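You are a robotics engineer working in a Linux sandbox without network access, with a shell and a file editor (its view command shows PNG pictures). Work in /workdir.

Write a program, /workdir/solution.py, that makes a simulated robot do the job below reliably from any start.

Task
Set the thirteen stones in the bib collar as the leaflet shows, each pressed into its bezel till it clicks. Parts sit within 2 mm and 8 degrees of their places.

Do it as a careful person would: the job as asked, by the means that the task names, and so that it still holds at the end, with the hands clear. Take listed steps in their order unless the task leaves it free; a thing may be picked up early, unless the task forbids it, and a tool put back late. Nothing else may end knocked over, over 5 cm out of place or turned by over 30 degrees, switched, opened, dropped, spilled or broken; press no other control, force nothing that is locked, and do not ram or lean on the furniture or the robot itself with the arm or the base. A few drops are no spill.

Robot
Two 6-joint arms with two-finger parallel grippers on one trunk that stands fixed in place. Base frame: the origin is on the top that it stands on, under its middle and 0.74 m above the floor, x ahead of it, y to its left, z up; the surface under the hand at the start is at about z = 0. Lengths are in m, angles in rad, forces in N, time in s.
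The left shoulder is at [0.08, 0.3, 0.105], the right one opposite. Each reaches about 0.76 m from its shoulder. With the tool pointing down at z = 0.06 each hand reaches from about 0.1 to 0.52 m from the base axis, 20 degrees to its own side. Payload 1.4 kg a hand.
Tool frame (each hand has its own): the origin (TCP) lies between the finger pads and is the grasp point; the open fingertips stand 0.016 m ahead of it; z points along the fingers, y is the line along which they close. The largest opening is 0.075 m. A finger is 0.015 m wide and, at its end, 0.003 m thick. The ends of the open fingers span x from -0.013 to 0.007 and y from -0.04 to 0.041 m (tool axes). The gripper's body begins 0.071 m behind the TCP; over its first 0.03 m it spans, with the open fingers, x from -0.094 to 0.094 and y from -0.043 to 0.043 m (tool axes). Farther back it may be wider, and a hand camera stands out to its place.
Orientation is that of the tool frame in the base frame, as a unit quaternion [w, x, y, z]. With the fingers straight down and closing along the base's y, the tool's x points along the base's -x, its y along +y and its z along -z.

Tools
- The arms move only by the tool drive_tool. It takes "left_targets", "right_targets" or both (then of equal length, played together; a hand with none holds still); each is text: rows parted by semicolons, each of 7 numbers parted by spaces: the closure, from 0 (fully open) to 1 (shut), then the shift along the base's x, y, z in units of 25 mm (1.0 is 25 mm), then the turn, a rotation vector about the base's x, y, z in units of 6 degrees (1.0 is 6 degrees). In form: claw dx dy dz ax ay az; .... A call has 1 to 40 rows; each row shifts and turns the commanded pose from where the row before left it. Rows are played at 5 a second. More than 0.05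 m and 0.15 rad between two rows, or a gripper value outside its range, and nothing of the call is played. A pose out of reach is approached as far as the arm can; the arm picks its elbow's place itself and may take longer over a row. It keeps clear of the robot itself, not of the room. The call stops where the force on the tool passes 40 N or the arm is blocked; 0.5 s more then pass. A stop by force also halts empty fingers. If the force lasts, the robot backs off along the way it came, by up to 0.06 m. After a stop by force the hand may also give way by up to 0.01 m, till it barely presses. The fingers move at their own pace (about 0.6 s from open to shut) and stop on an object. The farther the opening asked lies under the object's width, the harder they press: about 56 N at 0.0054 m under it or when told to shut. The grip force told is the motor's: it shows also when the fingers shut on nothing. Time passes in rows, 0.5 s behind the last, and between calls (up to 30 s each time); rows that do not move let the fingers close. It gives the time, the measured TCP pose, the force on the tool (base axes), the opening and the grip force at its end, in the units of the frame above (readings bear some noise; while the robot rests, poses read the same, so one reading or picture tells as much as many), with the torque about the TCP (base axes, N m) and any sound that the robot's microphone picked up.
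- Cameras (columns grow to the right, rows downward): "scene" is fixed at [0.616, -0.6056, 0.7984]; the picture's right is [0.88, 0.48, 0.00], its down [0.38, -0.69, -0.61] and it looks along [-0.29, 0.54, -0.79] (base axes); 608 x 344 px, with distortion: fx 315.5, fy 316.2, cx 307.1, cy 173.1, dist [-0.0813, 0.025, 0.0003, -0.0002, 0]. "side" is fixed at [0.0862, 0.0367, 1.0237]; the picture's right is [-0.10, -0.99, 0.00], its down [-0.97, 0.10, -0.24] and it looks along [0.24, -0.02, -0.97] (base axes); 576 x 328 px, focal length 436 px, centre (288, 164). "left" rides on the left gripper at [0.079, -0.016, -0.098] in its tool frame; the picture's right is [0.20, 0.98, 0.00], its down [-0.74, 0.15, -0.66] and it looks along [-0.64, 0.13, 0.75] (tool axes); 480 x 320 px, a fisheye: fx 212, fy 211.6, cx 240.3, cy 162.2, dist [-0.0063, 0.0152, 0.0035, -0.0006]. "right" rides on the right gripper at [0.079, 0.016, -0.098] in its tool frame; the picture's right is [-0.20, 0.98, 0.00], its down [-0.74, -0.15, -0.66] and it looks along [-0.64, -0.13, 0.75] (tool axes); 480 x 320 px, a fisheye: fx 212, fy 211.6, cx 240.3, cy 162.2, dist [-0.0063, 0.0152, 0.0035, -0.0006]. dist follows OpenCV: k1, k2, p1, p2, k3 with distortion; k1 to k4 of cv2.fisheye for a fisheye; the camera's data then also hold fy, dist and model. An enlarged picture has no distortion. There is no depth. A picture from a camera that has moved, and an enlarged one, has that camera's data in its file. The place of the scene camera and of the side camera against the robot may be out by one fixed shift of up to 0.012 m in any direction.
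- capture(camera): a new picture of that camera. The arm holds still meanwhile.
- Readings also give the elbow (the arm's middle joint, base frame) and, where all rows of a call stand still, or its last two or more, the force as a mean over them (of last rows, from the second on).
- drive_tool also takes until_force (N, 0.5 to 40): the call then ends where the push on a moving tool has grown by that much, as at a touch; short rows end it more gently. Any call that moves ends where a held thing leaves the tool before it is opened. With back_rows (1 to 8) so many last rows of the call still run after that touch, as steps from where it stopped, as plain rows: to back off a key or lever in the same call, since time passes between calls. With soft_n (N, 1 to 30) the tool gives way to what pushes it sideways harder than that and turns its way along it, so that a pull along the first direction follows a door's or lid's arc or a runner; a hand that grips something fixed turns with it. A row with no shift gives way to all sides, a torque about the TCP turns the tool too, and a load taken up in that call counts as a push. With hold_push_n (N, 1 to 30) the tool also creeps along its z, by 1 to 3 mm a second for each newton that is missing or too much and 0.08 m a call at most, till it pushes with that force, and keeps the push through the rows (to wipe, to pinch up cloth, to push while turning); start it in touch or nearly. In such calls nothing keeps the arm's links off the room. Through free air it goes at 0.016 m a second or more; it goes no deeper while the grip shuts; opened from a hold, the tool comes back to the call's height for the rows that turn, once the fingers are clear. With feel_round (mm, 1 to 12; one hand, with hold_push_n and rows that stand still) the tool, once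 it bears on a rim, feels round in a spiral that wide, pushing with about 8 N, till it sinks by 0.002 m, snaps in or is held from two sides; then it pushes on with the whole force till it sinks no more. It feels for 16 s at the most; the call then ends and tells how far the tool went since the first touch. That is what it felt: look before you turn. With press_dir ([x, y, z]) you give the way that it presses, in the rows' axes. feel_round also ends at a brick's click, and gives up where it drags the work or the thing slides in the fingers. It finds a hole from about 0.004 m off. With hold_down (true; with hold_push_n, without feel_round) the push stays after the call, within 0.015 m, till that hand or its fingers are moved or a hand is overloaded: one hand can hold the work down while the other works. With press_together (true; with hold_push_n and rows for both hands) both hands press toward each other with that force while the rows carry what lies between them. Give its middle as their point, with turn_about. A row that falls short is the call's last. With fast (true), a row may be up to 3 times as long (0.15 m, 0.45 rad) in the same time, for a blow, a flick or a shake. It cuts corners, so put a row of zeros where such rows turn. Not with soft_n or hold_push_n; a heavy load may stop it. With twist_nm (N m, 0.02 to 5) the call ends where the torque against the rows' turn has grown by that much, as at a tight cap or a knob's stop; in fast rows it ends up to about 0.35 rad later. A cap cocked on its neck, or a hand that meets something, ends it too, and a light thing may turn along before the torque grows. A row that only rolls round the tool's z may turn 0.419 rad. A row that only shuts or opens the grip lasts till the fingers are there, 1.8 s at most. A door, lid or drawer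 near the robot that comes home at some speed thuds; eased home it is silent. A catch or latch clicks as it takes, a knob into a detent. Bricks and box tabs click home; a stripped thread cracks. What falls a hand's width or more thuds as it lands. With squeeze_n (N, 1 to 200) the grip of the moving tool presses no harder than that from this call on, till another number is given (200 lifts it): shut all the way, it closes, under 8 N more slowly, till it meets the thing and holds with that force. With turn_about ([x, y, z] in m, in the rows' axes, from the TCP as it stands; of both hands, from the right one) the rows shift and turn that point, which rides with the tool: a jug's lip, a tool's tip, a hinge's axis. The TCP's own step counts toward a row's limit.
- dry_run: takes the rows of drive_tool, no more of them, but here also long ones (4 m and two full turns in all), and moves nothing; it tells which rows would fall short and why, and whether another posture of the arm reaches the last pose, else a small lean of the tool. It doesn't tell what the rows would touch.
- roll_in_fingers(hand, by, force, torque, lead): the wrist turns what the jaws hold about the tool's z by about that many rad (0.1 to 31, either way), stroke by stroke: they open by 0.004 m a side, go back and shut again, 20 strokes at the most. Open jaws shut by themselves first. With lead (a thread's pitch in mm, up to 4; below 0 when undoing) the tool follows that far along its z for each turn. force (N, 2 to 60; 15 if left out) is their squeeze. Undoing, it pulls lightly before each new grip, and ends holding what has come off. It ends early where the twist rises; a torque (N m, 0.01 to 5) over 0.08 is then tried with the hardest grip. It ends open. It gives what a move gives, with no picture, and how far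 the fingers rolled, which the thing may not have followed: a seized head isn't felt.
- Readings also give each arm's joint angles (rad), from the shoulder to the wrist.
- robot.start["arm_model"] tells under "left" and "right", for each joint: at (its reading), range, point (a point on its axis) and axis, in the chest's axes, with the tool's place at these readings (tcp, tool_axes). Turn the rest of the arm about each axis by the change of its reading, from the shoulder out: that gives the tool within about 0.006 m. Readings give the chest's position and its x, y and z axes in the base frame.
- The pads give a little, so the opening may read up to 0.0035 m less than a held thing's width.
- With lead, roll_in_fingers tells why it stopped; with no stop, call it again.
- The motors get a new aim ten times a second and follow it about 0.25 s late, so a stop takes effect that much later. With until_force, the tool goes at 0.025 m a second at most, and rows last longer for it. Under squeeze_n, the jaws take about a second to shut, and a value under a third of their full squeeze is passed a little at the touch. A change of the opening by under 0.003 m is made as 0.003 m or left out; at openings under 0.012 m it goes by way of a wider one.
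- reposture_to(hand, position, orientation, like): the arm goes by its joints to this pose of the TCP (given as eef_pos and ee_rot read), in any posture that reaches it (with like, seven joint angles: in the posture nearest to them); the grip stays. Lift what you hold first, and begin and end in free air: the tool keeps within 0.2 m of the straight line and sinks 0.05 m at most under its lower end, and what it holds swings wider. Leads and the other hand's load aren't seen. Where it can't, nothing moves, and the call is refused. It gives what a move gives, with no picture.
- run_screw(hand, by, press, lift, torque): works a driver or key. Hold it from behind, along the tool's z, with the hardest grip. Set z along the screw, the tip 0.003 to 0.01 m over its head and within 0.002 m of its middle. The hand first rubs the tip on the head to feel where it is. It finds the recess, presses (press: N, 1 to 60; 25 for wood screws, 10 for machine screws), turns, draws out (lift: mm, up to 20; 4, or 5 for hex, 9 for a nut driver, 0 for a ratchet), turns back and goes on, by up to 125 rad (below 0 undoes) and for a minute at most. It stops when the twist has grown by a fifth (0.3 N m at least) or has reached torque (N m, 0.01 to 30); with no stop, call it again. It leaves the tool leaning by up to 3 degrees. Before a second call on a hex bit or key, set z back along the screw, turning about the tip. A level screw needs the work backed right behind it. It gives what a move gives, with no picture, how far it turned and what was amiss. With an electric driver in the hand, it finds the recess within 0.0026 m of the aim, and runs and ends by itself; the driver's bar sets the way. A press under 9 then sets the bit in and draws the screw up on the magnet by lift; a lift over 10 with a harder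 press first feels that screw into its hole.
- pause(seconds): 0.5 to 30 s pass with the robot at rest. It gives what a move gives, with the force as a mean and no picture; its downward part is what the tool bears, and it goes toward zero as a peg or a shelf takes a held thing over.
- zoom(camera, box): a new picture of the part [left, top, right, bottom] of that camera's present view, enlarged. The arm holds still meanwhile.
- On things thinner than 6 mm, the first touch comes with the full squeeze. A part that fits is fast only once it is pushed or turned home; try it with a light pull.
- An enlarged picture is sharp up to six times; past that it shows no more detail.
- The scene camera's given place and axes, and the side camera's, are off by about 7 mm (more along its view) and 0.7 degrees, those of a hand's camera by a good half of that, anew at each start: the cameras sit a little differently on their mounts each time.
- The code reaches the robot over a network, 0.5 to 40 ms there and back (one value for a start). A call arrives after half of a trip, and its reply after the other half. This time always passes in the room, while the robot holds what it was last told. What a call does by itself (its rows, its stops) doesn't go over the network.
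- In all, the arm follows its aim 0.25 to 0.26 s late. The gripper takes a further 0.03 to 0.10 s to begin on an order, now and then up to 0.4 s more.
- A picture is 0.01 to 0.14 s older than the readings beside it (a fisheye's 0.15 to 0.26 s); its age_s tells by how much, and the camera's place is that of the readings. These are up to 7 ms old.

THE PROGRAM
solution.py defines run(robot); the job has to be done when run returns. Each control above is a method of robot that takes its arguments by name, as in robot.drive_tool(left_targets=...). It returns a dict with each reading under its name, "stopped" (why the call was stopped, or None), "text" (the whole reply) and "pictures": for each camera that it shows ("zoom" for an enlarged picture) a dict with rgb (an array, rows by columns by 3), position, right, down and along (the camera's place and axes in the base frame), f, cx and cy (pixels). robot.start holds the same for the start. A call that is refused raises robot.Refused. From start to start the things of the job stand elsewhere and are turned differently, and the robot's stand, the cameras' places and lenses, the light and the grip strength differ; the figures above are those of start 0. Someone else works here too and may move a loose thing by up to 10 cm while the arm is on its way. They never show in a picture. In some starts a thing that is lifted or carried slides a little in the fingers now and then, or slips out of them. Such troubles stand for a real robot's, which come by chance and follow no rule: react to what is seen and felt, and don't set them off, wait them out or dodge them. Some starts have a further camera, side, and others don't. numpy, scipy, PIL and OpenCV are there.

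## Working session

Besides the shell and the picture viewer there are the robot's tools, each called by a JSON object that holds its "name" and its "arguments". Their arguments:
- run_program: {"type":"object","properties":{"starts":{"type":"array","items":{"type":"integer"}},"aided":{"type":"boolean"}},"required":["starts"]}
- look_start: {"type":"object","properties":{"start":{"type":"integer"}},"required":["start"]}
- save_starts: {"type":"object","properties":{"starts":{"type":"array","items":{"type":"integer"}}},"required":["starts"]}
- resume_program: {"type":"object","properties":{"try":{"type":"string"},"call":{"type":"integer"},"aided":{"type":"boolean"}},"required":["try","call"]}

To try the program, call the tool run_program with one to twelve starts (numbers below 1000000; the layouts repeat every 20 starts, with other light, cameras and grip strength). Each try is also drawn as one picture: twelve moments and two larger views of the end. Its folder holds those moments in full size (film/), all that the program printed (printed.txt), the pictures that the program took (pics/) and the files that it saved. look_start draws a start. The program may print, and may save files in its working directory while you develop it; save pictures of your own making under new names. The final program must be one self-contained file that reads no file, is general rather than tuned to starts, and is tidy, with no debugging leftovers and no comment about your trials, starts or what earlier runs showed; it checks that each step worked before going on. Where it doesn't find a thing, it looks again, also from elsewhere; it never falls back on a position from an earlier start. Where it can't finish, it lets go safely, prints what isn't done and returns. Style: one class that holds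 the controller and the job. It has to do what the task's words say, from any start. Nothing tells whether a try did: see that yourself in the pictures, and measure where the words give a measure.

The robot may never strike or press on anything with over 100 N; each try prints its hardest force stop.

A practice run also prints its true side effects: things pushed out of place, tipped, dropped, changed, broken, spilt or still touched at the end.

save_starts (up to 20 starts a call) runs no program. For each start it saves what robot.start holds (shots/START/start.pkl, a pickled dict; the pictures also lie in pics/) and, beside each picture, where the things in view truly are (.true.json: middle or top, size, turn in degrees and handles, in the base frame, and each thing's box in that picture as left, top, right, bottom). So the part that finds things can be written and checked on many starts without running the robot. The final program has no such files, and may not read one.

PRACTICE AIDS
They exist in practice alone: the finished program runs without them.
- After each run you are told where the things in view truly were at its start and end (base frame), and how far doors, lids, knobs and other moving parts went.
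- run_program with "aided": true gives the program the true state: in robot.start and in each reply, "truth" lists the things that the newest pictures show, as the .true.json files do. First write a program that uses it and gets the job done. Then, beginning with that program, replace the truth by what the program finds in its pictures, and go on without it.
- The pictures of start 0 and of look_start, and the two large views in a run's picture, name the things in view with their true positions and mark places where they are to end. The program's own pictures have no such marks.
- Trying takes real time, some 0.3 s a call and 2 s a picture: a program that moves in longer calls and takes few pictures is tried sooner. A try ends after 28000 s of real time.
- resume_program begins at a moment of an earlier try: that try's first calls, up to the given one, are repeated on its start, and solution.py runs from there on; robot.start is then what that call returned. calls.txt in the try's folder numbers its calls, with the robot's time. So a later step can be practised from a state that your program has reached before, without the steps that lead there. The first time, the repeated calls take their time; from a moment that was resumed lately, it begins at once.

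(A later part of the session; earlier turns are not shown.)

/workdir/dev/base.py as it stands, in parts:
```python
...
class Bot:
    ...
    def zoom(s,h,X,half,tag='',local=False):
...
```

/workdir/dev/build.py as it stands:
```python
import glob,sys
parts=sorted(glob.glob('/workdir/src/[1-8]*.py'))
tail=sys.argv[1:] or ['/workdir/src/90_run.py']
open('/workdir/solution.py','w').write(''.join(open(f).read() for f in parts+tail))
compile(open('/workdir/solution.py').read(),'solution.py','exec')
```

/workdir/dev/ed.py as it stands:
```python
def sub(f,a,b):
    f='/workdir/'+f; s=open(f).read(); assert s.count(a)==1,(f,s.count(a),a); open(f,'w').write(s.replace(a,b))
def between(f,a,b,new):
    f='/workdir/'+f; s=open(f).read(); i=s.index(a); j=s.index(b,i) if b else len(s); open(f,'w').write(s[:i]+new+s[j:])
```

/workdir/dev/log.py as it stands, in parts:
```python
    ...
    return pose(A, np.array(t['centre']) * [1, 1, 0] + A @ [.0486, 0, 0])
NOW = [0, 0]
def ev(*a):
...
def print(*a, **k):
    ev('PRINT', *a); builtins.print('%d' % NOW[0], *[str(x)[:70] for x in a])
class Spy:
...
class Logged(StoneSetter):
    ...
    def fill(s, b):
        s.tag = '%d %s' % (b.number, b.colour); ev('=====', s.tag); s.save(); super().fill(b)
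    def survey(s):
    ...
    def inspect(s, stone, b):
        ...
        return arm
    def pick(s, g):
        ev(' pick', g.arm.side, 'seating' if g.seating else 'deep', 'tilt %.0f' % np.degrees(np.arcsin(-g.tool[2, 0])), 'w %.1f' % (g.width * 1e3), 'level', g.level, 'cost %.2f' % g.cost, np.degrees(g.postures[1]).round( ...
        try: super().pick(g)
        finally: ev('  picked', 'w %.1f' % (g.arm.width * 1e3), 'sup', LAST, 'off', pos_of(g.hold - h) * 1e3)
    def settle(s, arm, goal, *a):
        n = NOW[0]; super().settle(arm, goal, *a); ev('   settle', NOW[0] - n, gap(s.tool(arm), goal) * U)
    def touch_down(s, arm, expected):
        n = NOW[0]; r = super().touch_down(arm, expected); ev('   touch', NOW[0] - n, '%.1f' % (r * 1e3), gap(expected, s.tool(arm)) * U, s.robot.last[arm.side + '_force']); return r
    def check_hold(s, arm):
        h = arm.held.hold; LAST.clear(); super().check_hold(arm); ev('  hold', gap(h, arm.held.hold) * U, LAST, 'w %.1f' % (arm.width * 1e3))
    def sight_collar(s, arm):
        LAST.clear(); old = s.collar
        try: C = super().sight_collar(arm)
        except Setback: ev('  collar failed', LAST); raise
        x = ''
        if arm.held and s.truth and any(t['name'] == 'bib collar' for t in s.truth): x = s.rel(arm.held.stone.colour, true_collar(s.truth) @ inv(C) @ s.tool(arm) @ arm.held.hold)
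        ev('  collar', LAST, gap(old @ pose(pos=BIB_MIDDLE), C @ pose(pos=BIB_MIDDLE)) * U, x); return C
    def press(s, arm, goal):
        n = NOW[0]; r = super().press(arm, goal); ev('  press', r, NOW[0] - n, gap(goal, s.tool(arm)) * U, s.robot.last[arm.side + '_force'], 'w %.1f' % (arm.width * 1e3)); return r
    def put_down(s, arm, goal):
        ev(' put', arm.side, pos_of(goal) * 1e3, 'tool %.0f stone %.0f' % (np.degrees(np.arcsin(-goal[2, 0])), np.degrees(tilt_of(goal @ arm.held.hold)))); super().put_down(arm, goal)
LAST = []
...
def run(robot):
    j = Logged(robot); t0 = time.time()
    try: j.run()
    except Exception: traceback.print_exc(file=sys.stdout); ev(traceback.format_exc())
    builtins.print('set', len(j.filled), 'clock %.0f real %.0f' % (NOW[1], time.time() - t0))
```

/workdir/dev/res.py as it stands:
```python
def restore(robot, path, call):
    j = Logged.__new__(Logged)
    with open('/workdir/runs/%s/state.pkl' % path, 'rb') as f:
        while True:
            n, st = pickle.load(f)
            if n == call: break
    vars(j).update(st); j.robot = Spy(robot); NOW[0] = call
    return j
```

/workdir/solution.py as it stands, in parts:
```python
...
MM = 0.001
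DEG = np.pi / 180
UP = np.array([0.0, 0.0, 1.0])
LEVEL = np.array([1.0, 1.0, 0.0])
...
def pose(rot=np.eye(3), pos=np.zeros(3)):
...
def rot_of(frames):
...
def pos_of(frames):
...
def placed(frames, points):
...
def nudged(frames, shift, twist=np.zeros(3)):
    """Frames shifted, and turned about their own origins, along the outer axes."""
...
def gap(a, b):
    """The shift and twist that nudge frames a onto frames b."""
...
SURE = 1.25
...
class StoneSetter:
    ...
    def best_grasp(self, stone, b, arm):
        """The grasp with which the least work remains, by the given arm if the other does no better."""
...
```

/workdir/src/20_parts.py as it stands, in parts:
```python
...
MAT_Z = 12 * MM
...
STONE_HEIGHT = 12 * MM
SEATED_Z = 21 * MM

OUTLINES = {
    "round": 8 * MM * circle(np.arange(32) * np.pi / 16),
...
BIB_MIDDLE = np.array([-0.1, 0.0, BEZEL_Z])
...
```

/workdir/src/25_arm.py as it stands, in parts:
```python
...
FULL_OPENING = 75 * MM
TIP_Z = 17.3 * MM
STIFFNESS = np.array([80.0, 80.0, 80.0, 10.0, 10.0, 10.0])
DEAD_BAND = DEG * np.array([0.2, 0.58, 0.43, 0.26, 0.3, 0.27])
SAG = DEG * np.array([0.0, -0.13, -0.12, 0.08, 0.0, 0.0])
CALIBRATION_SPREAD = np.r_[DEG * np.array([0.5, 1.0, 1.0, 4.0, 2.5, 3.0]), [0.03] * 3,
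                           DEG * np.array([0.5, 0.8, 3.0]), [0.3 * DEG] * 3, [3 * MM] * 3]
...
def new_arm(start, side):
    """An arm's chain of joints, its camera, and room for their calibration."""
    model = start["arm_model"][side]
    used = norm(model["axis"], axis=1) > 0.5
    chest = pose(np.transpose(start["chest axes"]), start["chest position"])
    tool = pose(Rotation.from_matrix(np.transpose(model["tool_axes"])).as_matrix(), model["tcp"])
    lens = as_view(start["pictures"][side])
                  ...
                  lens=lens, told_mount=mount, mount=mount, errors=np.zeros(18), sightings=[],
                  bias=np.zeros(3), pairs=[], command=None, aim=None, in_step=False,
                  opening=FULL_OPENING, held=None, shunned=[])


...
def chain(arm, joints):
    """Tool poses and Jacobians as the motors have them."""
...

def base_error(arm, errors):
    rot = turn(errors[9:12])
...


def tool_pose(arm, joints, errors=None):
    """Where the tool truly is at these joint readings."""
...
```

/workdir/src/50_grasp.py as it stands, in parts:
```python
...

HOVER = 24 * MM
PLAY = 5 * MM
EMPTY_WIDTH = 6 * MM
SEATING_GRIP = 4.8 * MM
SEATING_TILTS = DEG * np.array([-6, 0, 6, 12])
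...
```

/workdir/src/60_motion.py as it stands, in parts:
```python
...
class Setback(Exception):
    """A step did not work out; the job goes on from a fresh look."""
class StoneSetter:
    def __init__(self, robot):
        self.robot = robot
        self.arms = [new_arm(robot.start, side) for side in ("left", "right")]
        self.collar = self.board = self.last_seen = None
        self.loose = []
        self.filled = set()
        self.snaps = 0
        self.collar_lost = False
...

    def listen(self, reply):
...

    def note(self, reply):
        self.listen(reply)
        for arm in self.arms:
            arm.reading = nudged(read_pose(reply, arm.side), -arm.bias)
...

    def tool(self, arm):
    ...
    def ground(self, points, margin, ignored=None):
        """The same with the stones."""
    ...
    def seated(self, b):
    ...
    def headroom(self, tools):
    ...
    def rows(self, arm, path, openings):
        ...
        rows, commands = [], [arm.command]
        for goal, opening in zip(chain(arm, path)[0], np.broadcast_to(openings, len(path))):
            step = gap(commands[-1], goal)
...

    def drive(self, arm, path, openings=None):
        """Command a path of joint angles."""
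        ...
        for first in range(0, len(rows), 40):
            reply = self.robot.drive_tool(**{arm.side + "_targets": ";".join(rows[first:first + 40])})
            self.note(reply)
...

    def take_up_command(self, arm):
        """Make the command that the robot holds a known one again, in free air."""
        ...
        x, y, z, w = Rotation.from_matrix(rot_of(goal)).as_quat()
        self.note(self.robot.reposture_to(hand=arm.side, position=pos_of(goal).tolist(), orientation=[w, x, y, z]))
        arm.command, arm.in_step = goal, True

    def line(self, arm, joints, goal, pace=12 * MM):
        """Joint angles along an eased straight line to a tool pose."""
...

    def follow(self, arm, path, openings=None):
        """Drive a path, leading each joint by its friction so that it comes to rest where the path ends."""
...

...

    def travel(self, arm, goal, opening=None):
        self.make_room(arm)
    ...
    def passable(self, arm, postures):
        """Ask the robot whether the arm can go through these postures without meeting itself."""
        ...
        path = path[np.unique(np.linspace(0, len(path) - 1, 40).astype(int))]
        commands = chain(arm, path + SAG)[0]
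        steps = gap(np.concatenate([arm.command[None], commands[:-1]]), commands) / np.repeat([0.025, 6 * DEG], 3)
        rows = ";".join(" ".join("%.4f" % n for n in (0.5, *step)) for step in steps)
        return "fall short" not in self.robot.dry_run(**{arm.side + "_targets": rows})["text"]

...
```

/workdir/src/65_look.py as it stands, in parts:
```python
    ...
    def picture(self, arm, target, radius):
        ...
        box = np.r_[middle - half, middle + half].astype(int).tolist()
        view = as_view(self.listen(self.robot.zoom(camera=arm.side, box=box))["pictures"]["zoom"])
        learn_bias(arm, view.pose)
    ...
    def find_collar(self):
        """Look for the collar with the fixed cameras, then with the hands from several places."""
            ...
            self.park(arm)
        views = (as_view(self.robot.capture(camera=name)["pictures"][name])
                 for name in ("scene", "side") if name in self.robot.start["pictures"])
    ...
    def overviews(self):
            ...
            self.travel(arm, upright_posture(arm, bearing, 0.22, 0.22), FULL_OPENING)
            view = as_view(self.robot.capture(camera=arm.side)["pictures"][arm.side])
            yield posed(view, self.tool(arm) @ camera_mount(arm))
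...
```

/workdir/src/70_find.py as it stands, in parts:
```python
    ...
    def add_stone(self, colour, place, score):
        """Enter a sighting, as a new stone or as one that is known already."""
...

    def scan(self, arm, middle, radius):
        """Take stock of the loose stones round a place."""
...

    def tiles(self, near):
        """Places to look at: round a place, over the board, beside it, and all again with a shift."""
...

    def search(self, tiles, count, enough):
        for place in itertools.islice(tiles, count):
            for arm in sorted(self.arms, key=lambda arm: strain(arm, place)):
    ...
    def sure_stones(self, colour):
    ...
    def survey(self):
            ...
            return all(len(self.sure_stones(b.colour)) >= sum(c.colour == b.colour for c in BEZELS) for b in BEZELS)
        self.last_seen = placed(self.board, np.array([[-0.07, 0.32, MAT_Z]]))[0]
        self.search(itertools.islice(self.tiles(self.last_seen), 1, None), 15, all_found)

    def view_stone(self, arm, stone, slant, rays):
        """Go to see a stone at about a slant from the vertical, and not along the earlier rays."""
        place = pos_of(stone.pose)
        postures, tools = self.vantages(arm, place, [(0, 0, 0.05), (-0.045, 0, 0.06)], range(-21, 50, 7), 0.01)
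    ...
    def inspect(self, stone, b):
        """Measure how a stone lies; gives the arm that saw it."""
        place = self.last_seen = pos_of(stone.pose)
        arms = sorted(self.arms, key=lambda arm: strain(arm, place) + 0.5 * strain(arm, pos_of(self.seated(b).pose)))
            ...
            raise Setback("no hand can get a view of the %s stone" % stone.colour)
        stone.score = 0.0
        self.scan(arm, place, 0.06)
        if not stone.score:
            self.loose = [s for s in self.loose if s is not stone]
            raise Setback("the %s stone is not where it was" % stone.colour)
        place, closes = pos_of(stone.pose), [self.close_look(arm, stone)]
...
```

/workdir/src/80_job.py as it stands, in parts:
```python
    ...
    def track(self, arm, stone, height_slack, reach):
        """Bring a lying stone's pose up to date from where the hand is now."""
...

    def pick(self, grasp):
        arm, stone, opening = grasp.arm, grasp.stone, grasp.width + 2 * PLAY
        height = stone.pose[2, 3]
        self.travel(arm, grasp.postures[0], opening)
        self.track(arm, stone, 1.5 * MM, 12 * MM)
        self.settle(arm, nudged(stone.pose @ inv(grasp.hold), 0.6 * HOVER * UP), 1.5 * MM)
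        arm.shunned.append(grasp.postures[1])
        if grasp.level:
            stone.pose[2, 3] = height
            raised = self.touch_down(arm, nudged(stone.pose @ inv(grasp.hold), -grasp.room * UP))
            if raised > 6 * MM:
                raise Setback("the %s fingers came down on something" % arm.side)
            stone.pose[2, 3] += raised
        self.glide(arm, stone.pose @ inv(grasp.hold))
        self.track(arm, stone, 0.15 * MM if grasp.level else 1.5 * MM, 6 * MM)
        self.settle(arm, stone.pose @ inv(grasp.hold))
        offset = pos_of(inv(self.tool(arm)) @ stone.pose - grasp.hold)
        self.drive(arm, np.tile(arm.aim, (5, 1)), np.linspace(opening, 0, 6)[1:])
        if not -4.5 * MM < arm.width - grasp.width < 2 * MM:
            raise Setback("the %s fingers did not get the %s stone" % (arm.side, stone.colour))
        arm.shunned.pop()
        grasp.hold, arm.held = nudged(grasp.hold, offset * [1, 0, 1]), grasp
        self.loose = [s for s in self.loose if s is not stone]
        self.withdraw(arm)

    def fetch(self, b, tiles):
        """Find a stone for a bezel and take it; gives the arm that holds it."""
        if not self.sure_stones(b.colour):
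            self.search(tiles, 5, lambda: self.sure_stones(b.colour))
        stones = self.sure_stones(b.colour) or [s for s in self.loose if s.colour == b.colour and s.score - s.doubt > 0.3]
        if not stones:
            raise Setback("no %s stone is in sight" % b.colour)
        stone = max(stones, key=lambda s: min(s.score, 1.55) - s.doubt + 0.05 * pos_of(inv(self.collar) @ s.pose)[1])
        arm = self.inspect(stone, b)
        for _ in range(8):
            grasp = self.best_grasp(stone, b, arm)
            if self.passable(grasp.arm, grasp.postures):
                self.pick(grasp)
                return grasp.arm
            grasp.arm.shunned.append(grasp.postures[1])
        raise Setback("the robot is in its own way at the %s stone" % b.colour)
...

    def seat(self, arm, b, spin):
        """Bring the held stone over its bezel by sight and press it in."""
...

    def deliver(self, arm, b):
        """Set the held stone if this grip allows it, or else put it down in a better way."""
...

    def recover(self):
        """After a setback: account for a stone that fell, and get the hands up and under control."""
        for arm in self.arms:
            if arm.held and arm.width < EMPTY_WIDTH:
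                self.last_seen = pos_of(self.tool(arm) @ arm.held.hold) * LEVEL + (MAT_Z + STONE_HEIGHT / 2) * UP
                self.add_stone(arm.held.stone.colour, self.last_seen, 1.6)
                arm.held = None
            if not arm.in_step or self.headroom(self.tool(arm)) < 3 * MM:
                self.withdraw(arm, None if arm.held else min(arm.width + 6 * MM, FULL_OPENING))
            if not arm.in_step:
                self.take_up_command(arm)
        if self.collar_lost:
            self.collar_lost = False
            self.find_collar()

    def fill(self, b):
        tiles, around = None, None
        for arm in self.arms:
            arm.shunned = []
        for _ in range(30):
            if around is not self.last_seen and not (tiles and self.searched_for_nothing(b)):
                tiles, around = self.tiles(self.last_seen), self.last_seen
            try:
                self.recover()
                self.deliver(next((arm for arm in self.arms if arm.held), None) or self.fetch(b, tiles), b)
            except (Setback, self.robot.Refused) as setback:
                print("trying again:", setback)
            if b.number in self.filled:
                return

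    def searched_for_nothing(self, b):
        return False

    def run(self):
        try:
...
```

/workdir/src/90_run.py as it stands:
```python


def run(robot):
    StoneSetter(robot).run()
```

```bash
cd /workdir && cat > tmp/e1.py <<'E'
import sys; sys.path.insert(0,'dev')
from ed import *
sub('src/25_arm.py','''DEAD_BAND = DEG * np.array([0.2, 0.58, 0.43, 0.26, 0.3, 0.27])
SAG = DEG * np.array([0.0, -0.13, -0.12, 0.08, 0.0, 0.0])
''','''
# How far an arm stays behind its command: each joint's sag, each joint's friction, and a shift of the tool.
LAG = np.r_[np.zeros(6), DEG * np.array([0.15, 0.65, 0.3, 0.22, 0.22, 0.22]), np.zeros(3)]
LAG_SPREAD = np.r_[DEG * np.array([0.05, 0.25, 0.2, 0.15, 0.05, 0.05]), 0.5 * LAG[6:12], [1.5 * MM] * 3]
LAG_NOISE = np.array([0.8 * MM, 0.8 * MM, 1.3 * MM] + [0.2 * DEG] * 3)
''')
sub('src/25_arm.py','''command=None, aim=None, in_step=False,
''','''command=None, aim=None, in_step=False,
                  lag=LAG, lag_doubt=np.diag(LAG_SPREAD**2),
''')
sub('src/25_arm.py','''def base_error(''','''def joint_lag(arm, ways):
    return arm.lag[:6] + arm.lag[6:12] * ways


def learn_lag(arm, ways):
    """Refine the arm's lag from where it came to rest in free air, its joints having last turned these ways."""
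    jacobian = chain(arm, arm.joints)[1]
    terms = np.c_[jacobian, jacobian * ways, np.eye(6)[:, :3]]
    surprise = gap(arm.reading, arm.command) - terms @ arm.lag
    noise = LAG_NOISE**2 * max(1, np.mean((surprise / LAG_NOISE)**2) / 2)
    gain = arm.lag_doubt @ terms.T @ inv(terms @ arm.lag_doubt @ terms.T + np.diag(noise))
    arm.lag = arm.lag + gain @ surprise
    arm.lag_doubt = arm.lag_doubt - gain @ terms @ arm.lag_doubt + np.diag((0.03 * LAG_SPREAD)**2)


def base_error(''')
f='src/60_motion.py'
between(f,'        self.snaps = 0','    def note(','''        self.clicks = 0
        self.collar_lost = False
        self.note(robot.start)

    def call(self, control, **arguments):
        """Use a control of the robot, and keep count of the stones that it hears snap in and pop out."""
        reply = getattr(self.robot, control)(**arguments)
        heard = str(reply.get("heard"))
        self.clicks += heard.count("snap") - heard.count("pop")
        return reply

''')
sub(f,'''        self.listen(reply)
''','')
sub(f,"self.collar = self.board = self.last_seen = None","self.collar = self.board = self.tiles = None")
sub(f,"zip(chain(arm, path)[0], np.broad","zip(nudged(chain(arm, path)[0], arm.lag[12:]), np.broad")
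sub(f,'self.robot.drive_tool(**{','self.call("drive_tool", **{')
sub(f,'''self.note(self.robot.reposture_to(hand=arm.side, position=pos_of(goal).tolist(), orientation=[w, x, y, z]))''','''self.note(self.call("reposture_to", hand=arm.side, position=pos_of(goal).tolist(), orientation=[w, x, y, z]))''')
sub(f,'self.robot.dry_run(**{','self.call("dry_run", **{')
sub(f,'chain(arm, path + SAG)[0]','chain(arm, path)[0]')
between(f,'    def follow(','    def travel(','''    def follow(self, arm, path, opening=None, free=True):
        """Drive a path, leading each joint by its lag so that it comes to rest where the path ends."""
        ways = [np.zeros(6)]
        for step in np.diff(np.vstack([arm.joints, path, path[-1]]), axis=0):
            ways.append(np.clip(ways[-1] + step / (0.12 * DEG), -1, 1))
        self.drive(arm, np.vstack([path, path[-1]]) + joint_lag(arm, ways[1:]), opening)
        if free:
            learn_lag(arm, ways[-1])

    def rise(self, arm, height=HOVER):
        self.follow(arm, self.line(arm, arm.joints, nudged(self.tool(arm), height * UP)))

    def lower(self, arm, goal, opening=None, free=True):
        """Come down on a pose from straight above it in one go, since a joint that has stopped starts with a jump."""
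        now = self.tool(arm)
        top = max(now[2, 3], goal[2, 3] + RUN_UP)
        path = arm.joints[None]
        for corner in (now, goal):
            above = nudged(corner, (top - corner[2, 3]) * UP)
            if norm(gap(tool_pose(arm, path[-1]), above)) > 0.1 * MM:
                path = np.vstack([path, self.line(arm, path[-1], above)])
        self.follow(arm, np.vstack([path[1:], self.line(arm, path[-1], goal, 7 * MM)]), opening, free)

    def settle(self, arm, goal, tolerance):
        """Come down on a pose again and again, till the miss along the tool's axes is within the tolerance."""
        aim = goal
        for attempt in range(6):
            self.lower(arm, aim)
            miss = pos_of(goal - self.tool(arm))
            if np.all(np.abs(miss @ rot_of(goal)) < tolerance * (1 + 0.08 * attempt)):
                return
            aim = nudged(aim, 0.4 * miss.clip(-3 * MM, 3 * MM))
        raise Setback("the %s hand does not come to rest where it should" % arm.side)

    def touch_down(self, arm, expected):
        """Lower the hand till it bears lightly on something; gives how far above the expected pose that is."""
        for depth in (6 * MM, 10 * MM, 14 * MM):
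            self.lower(arm, nudged(expected, -depth * UP), free=False)
            height = self.tool(arm)[2, 3] - expected[2, 3]
            if height + depth > 3.8 * MM:
                return height + 0.1 * (height + depth)
        raise Setback("the %s hand found nothing under it" % arm.side)

    def press(self, arm, goal):
        """Come down on a pose with the fingers shut and press there, harder and harder, till a stone snaps."""
        clicks = self.clicks
        self.lower(arm, goal, 0.0, free=False)
        rest, per_newton = arm.aim, -chain(arm, arm.aim)[1][2] / STIFFNESS
        for forces in ((4, 8, 12, 15, 17, 17), (20, 23, 23), (26, 29, 29)):
            ramp = np.clip(rest + np.outer(forces, per_newton), arm.limits[:, 0] + DEG, arm.limits[:, 1] - DEG)
            self.drive(arm, ramp)
            if self.clicks > clicks:
                break
        self.rise(arm, RUN_UP)

    def let_go(self, arm, opening):
        """Open the fingers where they are, and rise clear."""
        arm.held = None
        self.drive(arm, np.tile(arm.aim if arm.in_step else arm.joints, (3, 1)), min(opening, FULL_OPENING))
        self.rise(arm)

''')
sub('src/50_grasp.py','HOVER = 24 * MM\n','HOVER = 24 * MM\nRUN_UP = 12 * MM\n')
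sub('src/50_grasp.py','SEATING_GRIP = 4.8 * MM','SEATING_GRIP = 4.3 * MM')
sub('src/65_look.py','self.listen(self.robot.zoom(camera=arm.side, box=box))','self.call("zoom", camera=arm.side, box=box)')
sub('src/65_look.py','self.robot.capture(camera=name)','self.call("capture", camera=name)')
sub('src/65_look.py','self.robot.capture(camera=arm.side)','self.call("capture", camera=arm.side)')
f='src/70_find.py'
sub(f,'def tiles(self, near):','def tiles_round(self, near):')
sub(f,'''    def search(self, tiles, count, enough):
        for place in itertools.islice(tiles, count):''','''    def search(self, count, enough):
        for place in itertools.islice(self.tiles, count):''')
between(f,'        self.last_seen = placed(self.board','    def view_stone','''        self.tiles = self.tiles_round(placed(self.board, np.array([[-0.07, 0.32, MAT_Z]]))[0])
        next(self.tiles)
        self.search(15, all_found)

''')
sub(f,"place = self.last_seen = pos_of(stone.pose)","place = pos_of(stone.pose)")
sub(f,'''        stone.score = 0.0
        self.scan(arm, place, 0.06)
        if not stone.score:
            self.loose = [s for s in self.loose if s is not stone]
''','''        was_sure, stone.score = stone.score > SURE, 0.0
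        self.scan(arm, place, 0.06)
        if not stone.score:
            self.forget(stone)
            if was_sure:
                self.tiles = self.tiles_round(place)
''')
sub(f,'''    def scan(self''','''    def forget(self, stone):
        self.loose = [s for s in self.loose if s is not stone]

    def scan(self''')
f='src/80_job.py'
between(f,'    def pick(','    def check_hold','''    def pick(self, grasp):
        arm, stone, opening = grasp.arm, grasp.stone, grasp.width + 2 * PLAY
        height = stone.pose[2, 3]
        self.travel(arm, grasp.postures[0], opening)
        self.track(arm, stone, 1.5 * MM, 12 * MM)
        arm.shunned.append(grasp.postures[1])
        if grasp.level:
            stone.pose[2, 3] = height
            raised = self.touch_down(arm, nudged(stone.pose @ inv(grasp.hold), -grasp.room * UP))
            if raised > 6 * MM:
                raise Setback("the %s fingers came down on something" % arm.side)
            stone.pose[2, 3] += raised
        else:
            self.lower(arm, nudged(stone.pose @ inv(grasp.hold), 5 * MM * UP))
        self.track(arm, stone, 0.15 * MM if grasp.level else 1.5 * MM, 6 * MM)
        self.settle(arm, stone.pose @ inv(grasp.hold), MM * np.array([1.5, 2.2, 1.1]))
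        offset = pos_of(inv(self.tool(arm)) @ stone.pose - grasp.hold)
        self.drive(arm, np.tile(arm.aim, (5, 1)), np.linspace(opening, 0, 6)[1:])
        if not -4.5 * MM < arm.width - grasp.width < 2 * MM:
            raise Setback("the %s fingers did not get the %s stone" % (arm.side, stone.colour))
        arm.shunned.pop()
        grasp.hold, arm.held = nudged(grasp.hold, offset * [1, 0, 1]), grasp
        self.forget(stone)
        self.rise(arm)

    def fetch(self, b):
        """Find a stone for a bezel and take it; gives the arm that holds it."""
        if not self.sure_stones(b.colour):
            self.search(5, lambda: self.sure_stones(b.colour))
        stones = self.sure_stones(b.colour) or [s for s in self.loose if s.colour == b.colour and s.score - s.doubt > 0.3]
        if not stones:
            raise Setback("no %s stone is in sight" % b.colour)
        stone = max(stones, key=lambda s: min(s.score, 1.55) - s.doubt + 0.05 * pos_of(inv(self.collar) @ s.pose)[1])
        arm = self.inspect(stone, b)
        for _ in range(8):
            grasp = self.best_grasp(stone, b, arm)
            if self.passable(grasp.arm, grasp.postures):
                self.pick(grasp)
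                return grasp.arm
            grasp.arm.shunned.append(grasp.postures[1])
        raise Setback("the robot is in its own way at the %s stone" % b.colour)

''')
between(f,'    def seat(','    def deliver(','''    def insert(self, arm, b, spin):
        """Lower the held stone lightly into its bezel by sight; gives where the bezel lies."""
        in_collar, correction = pose(pos=np.r_[b.at, UNCLICKED_Z]) @ spin, np.zeros(3)
        self.check_hold(arm)
        goal = self.sight_collar(arm) @ in_collar @ inv(arm.held.hold)
        if norm(pos_of(goal - self.tool(arm))[:2]) > 8 * MM:
            self.lower(arm, nudged(goal, HOVER * UP))
            goal = self.sight_collar(arm) @ in_collar @ inv(arm.held.hold)
        for _ in range(5):
            self.lower(arm, nudged(goal, correction - 3 * MM * UP), free=False)
            seen = self.sight_collar(arm)
            goal = seen @ in_collar @ inv(arm.held.hold)
            miss = pos_of(goal - self.tool(arm))
            if -miss[2] + 0.5 * norm(miss[:2]) < 2.2 * MM:
                break
            correction += 0.5 * miss * LEVEL
        return seen

    def press_home(self, arm, b, collar):
        """Press on the stone in a bezel with the shut fingertips."""
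        top = placed(collar, np.r_[b.at, UNCLICKED_Z + STONE_HEIGHT / 2][None])[0]
        rot = rot_of(self.tool(arm))
        self.press(arm, pose(rot, top - rot @ [0.5 * MM, 0, TIP_Z]))

    def seat(self, arm, b, spin):
        collar = self.insert(arm, b, spin)
        self.add_stone(b.colour, pos_of(self.seated(b).pose), 2.0)
        self.let_go(arm, arm.held.width + 5 * MM)
        for attempt in range(2):
            if not self.clicked(b):
                self.press_home(arm, b, self.sight_collar(arm) if attempt else collar)

    def clicked(self, b):
        """Whether one stone more has snapped than are entered as set; if so it is this bezel's."""
        if self.clicks > len(self.filled):
            self.filled.add(b.number)
            self.loose = [s for s in self.loose if norm(pos_of(s.pose - self.seated(b).pose)[:2]) > 0.012]
        return b.number in self.filled

    def put_down(self, arm, goal):
        grasp = arm.held
        self.scan(arm, pos_of(goal @ grasp.hold), 0.04)
        if self.ground(pos_of(goal @ grasp.hold), 0.012) > MAT_Z:
            raise Setback("another stone lies on the chosen spot")
        if self.touch_down(arm, goal) > 6 * MM:
            arm.shunned.append(arm.joints)
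            raise Setback("something lies on the chosen spot")
        self.add_stone(grasp.stone.colour, pos_of(self.tool(arm) @ grasp.hold), 2.0)
        self.let_go(arm, grasp.width + 2 * PLAY)

''')
between(f,'    def recover(','    def run(self)','''    def recover(self):
        """After a setback: account for a stone that fell, and get the hands up and under control."""
        for arm in self.arms:
            if arm.held and arm.width < EMPTY_WIDTH:
                under = pos_of(self.tool(arm) @ arm.held.hold) * LEVEL + (MAT_Z + STONE_HEIGHT / 2) * UP
                self.add_stone(arm.held.stone.colour, under, 1.6)
                arm.held = None
            if not arm.in_step or self.headroom(self.tool(arm)) < 10 * MM:
                if arm.held or arm.width < EMPTY_WIDTH:
                    self.rise(arm)
                else:
                    self.let_go(arm, arm.width + 6 * MM * (arm.opening == 0))
            if not arm.in_step:
                self.take_up_command(arm)
        if self.collar_lost:
            self.collar_lost = False
            self.find_collar()

    def fill(self, b):
        for arm in self.arms:
            arm.shunned = []
        for _ in range(30):
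            try:
                self.recover()
                self.deliver(next((arm for arm in self.arms if arm.held), None) or self.fetch(b), b)
            except (Setback, self.robot.Refused) as setback:
                print("trying again:", setback)
            if self.clicked(b):
                return

''')
sub('src/20_parts.py','SEATED_Z = 21 * MM\n','SEATED_Z = 21 * MM\nUNCLICKED_Z = 22 * MM\n')
f='dev/log.py'
between(f,'    def settle(','    def touch_down','''    def settle(s, arm, goal, *a):
        n = NOW[0]
        try: super().settle(arm, goal, *a)
        finally: ev('   settle', NOW[0] - n, gap(s.tool(arm), goal) * U)
    def follow(s, arm, path, opening=None, free=True):
        q = arm.joints.copy(); super().follow(arm, path, opening, free)
        with open('moves.pkl', 'ab') as fh: pickle.dump(dict(h=arm.side, by=sys._getframe(1).f_code.co_name, by2=sys._getframe(2).f_code.co_name, q0=q, path=path, q=arm.joints, aim=arm.aim, free=free, obs=gap(arm.reading, arm.command), J=chain(arm, arm.joints)[1], lag=arm.lag, call=NOW[0]), fh)
''')
between(f,'        ev(\'  collar\', LAST','    def put_down','''        if arm.held and getattr(s, 'b', None) is not None: x = 'miss %s ' % (1e3 * (pos_of(inv(C) @ s.tool(arm) @ arm.held.hold) - np.r_[s.b.at, UNCLICKED_Z])) + x
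        ev('  collar', LAST, gap(old @ pose(pos=BIB_MIDDLE), C @ pose(pos=BIB_MIDDLE)) * U, x); return C
    def press(s, arm, goal):
        n = NOW[0]; c = s.clicks
        try: super().press(arm, goal)
        finally: ev('  press', s.clicks > c, NOW[0] - n)
    def rise(s, arm, *a):
        if sys._getframe(1).f_code.co_name == 'press': ev('   pressed at', (pos_of(inv(s.collar) @ s.tool(arm) @ pose(pos=[.0005, 0, TIP_Z])) - np.r_[s.b.at, .027]) * 1e3, s.robot.last[arm.side + '_force'])
        super().rise(arm, *a)
''')
sub(f,"s.tag = '%d %s' % (b.number, b.colour);","s.b = b; s.tag = '%d %s' % (b.number, b.colour);")
sub(f,"builtins.print('%d' % NOW[0], *[str(x)[:70] for x in a])","COUNT.append(1); len(COUNT) < 4 and builtins.print('%d' % NOW[0], *[str(x)[:60] for x in a])")
sub(f,"NOW = [0, 0]","NOW = [0, 0]; COUNT = []")
sub(f,"'clock %.0f real %.0f' % (NOW[1], time.time() - t0))","'clock %.0f real %.0f' % (NOW[1], time.time() - t0), 'prints', len(COUNT))")
E
python3 tmp/e1.py && python3 dev/build.py dev/log.py && grep -n "withdraw\|glide\|SAG\|DEAD_BAND\|snaps\|last_seen\|listen" solution.py; sed -n '/def run(self)/,$p' src/80_job.py
```

```text
1097:        """Come down on a pose with the fingers shut and press there, harder and harder, till a stone snaps."""
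    def run(self):
        try:
            self.prepare()
            self.survey()
            for step in LEAFLET_STEPS:
                for b in sorted(step, key=lambda b: -b.at[1]):
                    self.fill(b)
                if any(b.number not in self.filled for b in step):
                    break
        except (Setback, self.robot.Refused) as setback:
            print("giving up:", setback)
        self.recover()
        for arm in self.arms:
            self.park(arm)
        missing = ["%s %s" % (b.colour, b.shape) for b in BEZELS if b.number not in self.filled]
        print("not set: " + ", ".join(missing) if missing else "all thirteen stones clicked home")
```

```bash
cd /workdir && python3 - <<'E'
import sys; sys.path.insert(0,'dev')
from ed import *
sub('src/60_motion.py','        if free:\n','        if free and arm.in_step:\n')
E
python3 dev/build.py dev/log.py
```

```text
(no output)
```

{"name": "run_program", "arguments": {"starts": [5,1,2,3,6,13], "aided": true}}

```text
start 5: the program ran to its end; ended at 199 s after 114 calls; force stops 0; side effects: none; picture: runs/020_start5/film.png
truly, at the start (base frame, m): teal round stone middle [0.382, 0.19, 0.018], turned -158.0 degrees; teal round stone middle [0.475, 0.2, 0.018], turned 126.0 degrees; teal round stone middle [0.352, -0.168, 0.018], turned -69.0 degrees; teal round stone middle [0.29, 0.285, 0.018], turned -159.0 degrees; red round stone middle [0.347, -0.35, 0.018], turned -120.0 degrees; red round stone middle [0.5, -0.14, 0.018], turned -48.0 degrees; yellow round stone middle [0.345, 0.168, 0.018], turned -11.0 degrees; purple hexagon stone middle [0.198, -0.056, 0.006], turned -44.0 degrees; green drop stone middle [0.23, 0.23, 0.018], turned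 116.0 degrees; white oval stone middle [0.355, 0.282, 0.018], turned -80.0 degrees; white oval stone middle [0.184, 0.185, 0.006], turned -116.0 degrees; blue square stone middle [0.425, -0.284, 0.018], turned 177.0 degrees; blue square stone middle [0.27, -0.188, 0.018], turned 32.0 degrees; beige project board middle [0.365, -0.02, 0.009], turned -90.0 degrees; bib collar middle [0.378, -0.02, 0.015], turned -90.0 degrees; leaflet middle [0.633, 0.001, 0.133], turned -90.0 degrees
truly, at the end (base frame, m): teal round stone middle [0.382, 0.19, 0.018], turned -158.0 degrees; teal round stone middle [0.475, 0.2, 0.018], turned 126.0 degrees; teal round stone middle [0.352, -0.168, 0.018], turned -69.0 degrees; teal round stone middle [0.29, 0.285, 0.018], turned -159.0 degrees; red round stone middle [0.347, -0.35, 0.018], turned -120.0 degrees; red round stone middle [0.5, -0.14, 0.018], turned -48.0 degrees; yellow round stone middle [0.345, 0.168, 0.018], turned -11.0 degrees; purple hexagon stone middle [0.198, -0.056, 0.006], turned -44.0 degrees; green drop stone middle [0.23, 0.23, 0.018], turned 116.0 degrees; white oval stone middle [0.355, 0.282, 0.018], turned -80.0 degrees; white oval stone middle [0.184, 0.185, 0.006], turned -116.0 degrees; blue square stone middle [0.425, -0.284, 0.018], turned 177.0 degrees; blue square stone middle [0.27, -0.188, 0.018], turned 32.0 degrees; bib collar middle [0.378, -0.02, 0.015], turned -90.0 degrees; beige project board middle [0.365, -0.02, 0.009], turned -90.0 degrees; leaflet middle [0.633, 0.001, 0.133], turned -90.0 degrees
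Traceback (most recent call last):
  File "solution.py", line 1743, in run
    try: j.run()
         ~~~~~^^
  File "solution.py", line 1636, in run
    self.fill(b)
    ~~~~~~~~~^^^
  File "solution.py", line 1694, in fill
    s.b = b; s.tag = '%d %s' % (b.number, b.colour); ev('=====', s.tag); s.save(); super().fill(b)
                                                                         ~~~~~~^^
  File "solution.py", line 1682, in save
    with open('state.pkl', 'ab') as fh: pickle.dump((NOW[0], {k: v for k, v in vars(s).items() if k != 'robot'}), fh)
                                        ~~~~~~~~~~~^^^^^^^^^^^^^^^^^^^^^^^^^^^^^^^^^^^^^^^^^^^^^^^^^^^^^^^^^^^^^^^^^^
TypeError: cannot pickle 'generator' object
set 0 clock 199 real 228 prints 0

start 1: the program ran to its end; ended at 195 s after 113 calls; force stops 0; side effects: none; picture: runs/020_start1/film.png
truly, at the start (base frame, m): teal round stone middle [0.454, 0.178, 0.018], turned 83.0 degrees; teal round stone middle [0.445, 0.14, 0.018], turned 40.0 degrees; teal round stone middle [0.384, -0.238, 0.018], turned 33.0 degrees; teal round stone middle [0.275, 0.252, 0.018], turned -89.0 degrees; red round stone middle [0.442, -0.329, 0.018], turned 125.0 degrees; red round stone middle [0.449, -0.146, 0.018], turned -74.0 degrees; yellow round stone middle [0.478, 0.209, 0.018], turned -74.0 degrees; purple hexagon stone middle [0.181, -0.019, 0.006], turned -40.0 degrees; green drop stone middle [0.254, 0.15, 0.018], turned 148.0 degrees; white oval stone middle [0.33, 0.297, 0.018], turned 35.0 degrees; white oval stone middle [0.223, 0.245, 0.018], turned 17.0 degrees; blue square stone middle [0.383, -0.346, 0.018], turned 29.0 degrees; blue square stone middle [0.243, -0.151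, 0.018], turned -14.0 degrees; beige project board middle [0.365, -0.02, 0.009], turned -90.0 degrees; bib collar middle [0.378, -0.02, 0.015], turned -90.0 degrees; leaflet middle [0.633, -0.012, 0.133], turned -91.0 degrees
truly, at the end (base frame, m): teal round stone middle [0.454, 0.178, 0.018], turned 83.0 degrees; teal round stone middle [0.445, 0.14, 0.018], turned 40.0 degrees; teal round stone middle [0.384, -0.238, 0.018], turned 33.0 degrees; teal round stone middle [0.275, 0.252, 0.018], turned -89.0 degrees; red round stone middle [0.442, -0.329, 0.018], turned 125.0 degrees; red round stone middle [0.449, -0.146, 0.018], turned -74.0 degrees; yellow round stone middle [0.478, 0.209, 0.018], turned -74.0 degrees; purple hexagon stone middle [0.181, -0.019, 0.006], turned -40.0 degrees; green drop stone middle [0.254, 0.15, 0.018], turned 148.0 degrees; white oval stone middle [0.33, 0.297, 0.018], turned 35.0 degrees; white oval stone middle [0.223, 0.245, 0.018], turned 17.0 degrees; blue square stone middle [0.383, -0.346, 0.018], turned 29.0 degrees; blue square stone middle [0.243, -0.151, 0.018], turned -14.0 degrees; bib collar middle [0.378, -0.02, 0.015], turned -90.0 degrees; beige project board middle [0.365, -0.02, 0.009], turned -90.0 degrees; leaflet middle [0.633, -0.012, 0.133], turned -91.0 degrees
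Traceback (most recent call last):
  File "solution.py", line 1743, in run
    try: j.run()
         ~~~~~^^
  File "solution.py", line 1636, in run
    self.fill(b)
    ~~~~~~~~~^^^
  File "solution.py", line 1694, in fill
    s.b = b; s.tag = '%d %s' % (b.number, b.colour); ev('=====', s.tag); s.save(); super().fill(b)
                                                                         ~~~~~~^^
  File "solution.py", line 1682, in save
    with open('state.pkl', 'ab') as fh: pickle.dump((NOW[0], {k: v for k, v in vars(s).items() if k != 'robot'}), fh)
                                        ~~~~~~~~~~~^^^^^^^^^^^^^^^^^^^^^^^^^^^^^^^^^^^^^^^^^^^^^^^^^^^^^^^^^^^^^^^^^^
TypeError: cannot pickle 'generator' object
set 0 clock 195 real 221 prints 0

start 2: the program ran to its end; ended at 218 s after 118 calls; force stops 0; side effects: none; picture: runs/020_start2/film.png
truly, at the start (base frame, m): teal round stone middle [0.404, 0.244, 0.018], turned -89.0 degrees; teal round stone middle [0.359, 0.143, 0.018], turned -14.0 degrees; teal round stone middle [0.354, -0.169, 0.018], turned 23.0 degrees; teal round stone middle [0.224, 0.2, 0.018], turned 131.0 degrees; red round stone middle [0.388, -0.258, 0.018], turned 172.0 degrees; red round stone middle [0.402, -0.185, 0.018], turned -28.0 degrees; yellow round stone middle [0.398, 0.195, 0.018], turned 29.0 degrees; purple hexagon stone middle [0.231, -0.291, 0.018], turned -176.0 degrees; green drop stone middle [0.259, 0.369, 0.018], turned 16.0 degrees; white oval stone middle [0.301, 0.39, 0.006], turned -77.0 degrees; white oval stone middle [0.18, 0.19, 0.018], turned -43.0 degrees; blue square stone middle [0.337, -0.275, 0.018], turned 123.0 degrees; blue square stone middle [0.299, -0.328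, 0.006], turned -12.0 degrees; beige project board middle [0.315, 0.03, 0.009], turned -90.0 degrees; bib collar middle [0.328, 0.03, 0.015], turned -90.0 degrees; leaflet middle [0.573, 0.03, 0.133], turned -90.0 degrees
truly, at the end (base frame, m): teal round stone middle [0.404, 0.244, 0.018], turned -89.0 degrees; teal round stone middle [0.359, 0.143, 0.018], turned -14.0 degrees; teal round stone middle [0.354, -0.169, 0.018], turned 23.0 degrees; teal round stone middle [0.224, 0.2, 0.018], turned 131.0 degrees; red round stone middle [0.388, -0.258, 0.018], turned 172.0 degrees; red round stone middle [0.402, -0.185, 0.018], turned -28.0 degrees; yellow round stone middle [0.398, 0.195, 0.018], turned 29.0 degrees; purple hexagon stone middle [0.231, -0.291, 0.018], turned -176.0 degrees; green drop stone middle [0.259, 0.369, 0.018], turned 16.0 degrees; white oval stone middle [0.301, 0.39, 0.006], turned -77.0 degrees; white oval stone middle [0.18, 0.19, 0.018], turned -43.0 degrees; blue square stone middle [0.337, -0.275, 0.018], turned 123.0 degrees; blue square stone middle [0.299, -0.328, 0.006], turned -12.0 degrees; bib collar middle [0.328, 0.03, 0.015], turned -90.0 degrees; beige project board middle [0.315, 0.03, 0.009], turned -90.0 degrees; leaflet middle [0.573, 0.03, 0.133], turned -90.0 degrees
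Traceback (most recent call last):
  File "solution.py", line 1743, in run
    try: j.run()
         ~~~~~^^
  File "solution.py", line 1636, in run
    self.fill(b)
    ~~~~~~~~~^^^
  File "solution.py", line 1694, in fill
    s.b = b; s.tag = '%d %s' % (b.number, b.colour); ev('=====', s.tag); s.save(); super().fill(b)
                                                                         ~~~~~~^^
  File "solution.py", line 1682, in save
    with open('state.pkl', 'ab') as fh: pickle.dump((NOW[0], {k: v for k, v in vars(s).items() if k != 'robot'}), fh)
                                        ~~~~~~~~~~~^^^^^^^^^^^^^^^^^^^^^^^^^^^^^^^^^^^^^^^^^^^^^^^^^^^^^^^^^^^^^^^^^^
TypeError: cannot pickle 'generator' object
set 0 clock 218 real 253 prints 0

start 3: the program ran to its end; ended at 190 s after 114 calls; force stops 0; side effects: none; picture: runs/020_start3/film.png
truly, at the start (base frame, m): teal round stone middle [0.443, 0.066, 0.018], turned 156.0 degrees; teal round stone middle [0.358, -0.266, 0.018], turned 92.0 degrees; teal round stone middle [0.411, -0.253, 0.018], turned -167.0 degrees; teal round stone middle [0.287, 0.004, 0.018], turned 79.0 degrees; red round stone middle [0.352, -0.376, 0.018], turned 23.0 degrees; red round stone middle [0.401, -0.326, 0.018], turned 124.0 degrees; yellow round stone middle [0.381, 0.095, 0.018], turned 48.0 degrees; purple hexagon stone middle [0.308, -0.452, 0.018], turned -169.0 degrees; green drop stone middle [0.227, 0.159, 0.018], turned 45.0 degrees; white oval stone middle [0.391, 0.169, 0.018], turned -117.0 degrees; white oval stone middle [0.28, 0.159, 0.018], turned 115.0 degrees; blue square stone middle [0.421, -0.414, 0.018], turned 36.0 degrees; blue square stone middle [0.202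, -0.16, 0.01], turned -89.0 degrees; beige project board middle [0.365, -0.12, 0.009], turned -90.0 degrees; bib collar middle [0.378, -0.12, 0.015], turned -90.0 degrees; leaflet middle [0.623, -0.12, 0.133], turned -90.0 degrees
truly, at the end (base frame, m): teal round stone middle [0.443, 0.066, 0.018], turned 156.0 degrees; teal round stone middle [0.358, -0.266, 0.018], turned 92.0 degrees; teal round stone middle [0.411, -0.253, 0.018], turned -167.0 degrees; teal round stone middle [0.287, 0.004, 0.018], turned 79.0 degrees; red round stone middle [0.352, -0.376, 0.018], turned 23.0 degrees; red round stone middle [0.401, -0.326, 0.018], turned 124.0 degrees; yellow round stone middle [0.381, 0.095, 0.018], turned 48.0 degrees; purple hexagon stone middle [0.308, -0.452, 0.018], turned -169.0 degrees; green drop stone middle [0.227, 0.159, 0.018], turned 45.0 degrees; white oval stone middle [0.391, 0.169, 0.018], turned -117.0 degrees; white oval stone middle [0.28, 0.159, 0.018], turned 115.0 degrees; blue square stone middle [0.421, -0.414, 0.018], turned 36.0 degrees; blue square stone middle [0.202, -0.16, 0.01], turned -89.0 degrees; bib collar middle [0.378, -0.12, 0.015], turned -90.0 degrees; beige project board middle [0.365, -0.12, 0.009], turned -90.0 degrees; leaflet middle [0.623, -0.12, 0.133], turned -90.0 degrees
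Traceback (most recent call last):
  File "solution.py", line 1743, in run
    try: j.run()
         ~~~~~^^
  File "solution.py", line 1636, in run
    self.fill(b)
    ~~~~~~~~~^^^
  File "solution.py", line 1694, in fill
    s.b = b; s.tag = '%d %s' % (b.number, b.colour); ev('=====', s.tag); s.save(); super().fill(b)
                                                                         ~~~~~~^^
  File "solution.py", line 1682, in save
    with open('state.pkl', 'ab') as fh: pickle.dump((NOW[0], {k: v for k, v in vars(s).items() if k != 'robot'}), fh)
                                        ~~~~~~~~~~~^^^^^^^^^^^^^^^^^^^^^^^^^^^^^^^^^^^^^^^^^^^^^^^^^^^^^^^^^^^^^^^^^^
TypeError: cannot pickle 'generator' object
set 0 clock 190 real 219 prints 0

start 6: the program ran to its end; ended at 205 s after 116 calls; force stops 0; side effects: none; picture: runs/020_start6/film.png
truly, at the start (base frame, m): teal round stone middle [0.326, 0.152, 0.018], turned 108.0 degrees; teal round stone middle [0.452, 0.167, 0.018], turned 102.0 degrees; teal round stone middle [0.455, -0.185, 0.018], turned 48.0 degrees; teal round stone middle [0.195, 0.151, 0.006], turned -75.0 degrees; red round stone middle [0.428, -0.327, 0.018], turned -8.0 degrees; red round stone middle [0.429, -0.242, 0.018], turned -158.0 degrees; yellow round stone middle [0.437, 0.133, 0.018], turned 180.0 degrees; purple hexagon stone middle [0.191, -0.192, 0.006], turned 39.0 degrees; green drop stone middle [0.312, 0.334, 0.006], turned 5.0 degrees; white oval stone middle [0.438, 0.259, 0.018], turned 127.0 degrees; white oval stone middle [0.276, 0.102, 0.018], turned 99.0 degrees; blue square stone middle [0.363, -0.382, 0.006], turned -147.0 degrees; blue square stone middle [0.194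, -0.153, 0.006], turned 99.0 degrees; beige project board middle [0.365, -0.02, 0.009], turned -90.0 degrees; bib collar middle [0.378, -0.02, 0.015], turned -90.0 degrees; leaflet middle [0.631, -0.061, 0.133], turned -92.0 degrees
truly, at the end (base frame, m): teal round stone middle [0.326, 0.152, 0.018], turned 108.0 degrees; teal round stone middle [0.452, 0.167, 0.018], turned 102.0 degrees; teal round stone middle [0.455, -0.185, 0.018], turned 48.0 degrees; teal round stone middle [0.195, 0.151, 0.006], turned -75.0 degrees; red round stone middle [0.428, -0.327, 0.018], turned -8.0 degrees; red round stone middle [0.429, -0.242, 0.018], turned -158.0 degrees; yellow round stone middle [0.437, 0.133, 0.018], turned 180.0 degrees; purple hexagon stone middle [0.191, -0.192, 0.006], turned 39.0 degrees; green drop stone middle [0.312, 0.334, 0.006], turned 5.0 degrees; white oval stone middle [0.438, 0.259, 0.018], turned 127.0 degrees; white oval stone middle [0.276, 0.102, 0.018], turned 99.0 degrees; blue square stone middle [0.363, -0.382, 0.006], turned -147.0 degrees; blue square stone middle [0.194, -0.153, 0.006], turned 99.0 degrees; leaflet middle [0.631, -0.061, 0.133], turned -92.0 degrees; bib collar middle [0.378, -0.02, 0.015], turned -90.0 degrees; beige project board middle [0.365, -0.02, 0.009], turned -90.0 degrees
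Traceback (most recent call last):
  File "solution.py", line 1743, in run
    try: j.run()
         ~~~~~^^
  File "solution.py", line 1636, in run
    self.fill(b)
    ~~~~~~~~~^^^
  File "solution.py", line 1694, in fill
    s.b = b; s.tag = '%d %s' % (b.number, b.colour); ev('=====', s.tag); s.save(); super().fill(b)
                                                                         ~~~~~~^^
  File "solution.py", line 1682, in save
    with open('state.pkl', 'ab') as fh: pickle.dump((NOW[0], {k: v for k, v in vars(s).items() if k != 'robot'}), fh)
                                        ~~~~~~~~~~~^^^^^^^^^^^^^^^^^^^^^^^^^^^^^^^^^^^^^^^^^^^^^^^^^^^^^^^^^^^^^^^^^^
TypeError: cannot pickle 'generator' object
set 0 clock 205 real 231 prints 0

start 13: the program ran to its end; ended at 191 s after 112 calls; force stops 0; side effects: none; picture: runs/020_start13/film.png
truly, at the start (base frame, m): teal round stone middle [0.419, -0.246, 0.018], turned 86.0 degrees; teal round stone middle [0.431, 0.104, 0.018], turned 100.0 degrees; teal round stone middle [0.49, -0.298, 0.018], turned -179.0 degrees; teal round stone middle [0.28, 0.231, 0.006], turned 59.0 degrees; red round stone middle [0.359, -0.474, 0.006], turned 44.0 degrees; red round stone middle [0.364, -0.321, 0.018], turned 43.0 degrees; yellow round stone middle [0.482, 0.008, 0.018], turned 88.0 degrees; purple hexagon stone middle [0.149, -0.296, 0.006], turned -121.0 degrees; green drop stone middle [0.312, 0.081, 0.018], turned 61.0 degrees; white oval stone middle [0.445, 0.161, 0.018], turned 44.0 degrees; white oval stone middle [0.197, 0.067, 0.006], turned -19.0 degrees; blue square stone middle [0.344, -0.432, 0.018], turned -81.0 degrees; blue square stone middle [0.193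, -0.177, 0.006], turned 151.0 degrees; beige project board middle [0.365, -0.12, 0.009], turned -90.0 degrees; bib collar middle [0.378, -0.12, 0.015], turned -90.0 degrees; leaflet middle [0.636, -0.069, 0.133], turned -91.0 degrees
truly, at the end (base frame, m): teal round stone middle [0.419, -0.246, 0.018], turned 86.0 degrees; teal round stone middle [0.431, 0.104, 0.018], turned 100.0 degrees; teal round stone middle [0.49, -0.298, 0.018], turned -179.0 degrees; teal round stone middle [0.28, 0.231, 0.006], turned 59.0 degrees; red round stone middle [0.359, -0.474, 0.006], turned 44.0 degrees; red round stone middle [0.364, -0.321, 0.018], turned 43.0 degrees; yellow round stone middle [0.482, 0.008, 0.018], turned 88.0 degrees; purple hexagon stone middle [0.149, -0.296, 0.006], turned -121.0 degrees; green drop stone middle [0.312, 0.081, 0.018], turned 61.0 degrees; white oval stone middle [0.445, 0.161, 0.018], turned 44.0 degrees; white oval stone middle [0.197, 0.067, 0.006], turned -19.0 degrees; blue square stone middle [0.344, -0.432, 0.018], turned -81.0 degrees; blue square stone middle [0.193, -0.177, 0.006], turned 151.0 degrees; bib collar middle [0.378, -0.12, 0.015], turned -90.0 degrees; beige project board middle [0.365, -0.12, 0.009], turned -90.0 degrees
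Traceback (most recent call last):
  File "solution.py", line 1743, in run
    try: j.run()
         ~~~~~^^
  File "solution.py", line 1636, in run
    self.fill(b)
    ~~~~~~~~~^^^
  File "solution.py", line 1694, in fill
    s.b = b; s.tag = '%d %s' % (b.number, b.colour); ev('=====', s.tag); s.save(); super().fill(b)
                                                                         ~~~~~~^^
  File "solution.py", line 1682, in save
    with open('state.pkl', 'ab') as fh: pickle.dump((NOW[0], {k: v for k, v in vars(s).items() if k != 'robot'}), fh)
                                        ~~~~~~~~~~~^^^^^^^^^^^^^^^^^^^^^^^^^^^^^^^^^^^^^^^^^^^^^^^^^^^^^^^^^^^^^^^^^^
TypeError: cannot pickle 'generator' object
set 0 clock 191 real 222 prints 0
```

```bash
cd /workdir && sed -i "s/if k != 'robot'})/if k not in ('robot', 'tiles')})/" dev/log.py && sed -i "s/NOW\[0\] = call$/NOW[0] = call; j.tiles = j.tiles_round(pos_of(j.board))/" dev/res.py && rm -rf runs/020_* && python3 dev/build.py dev/log.py
```

```text
(no output)
```

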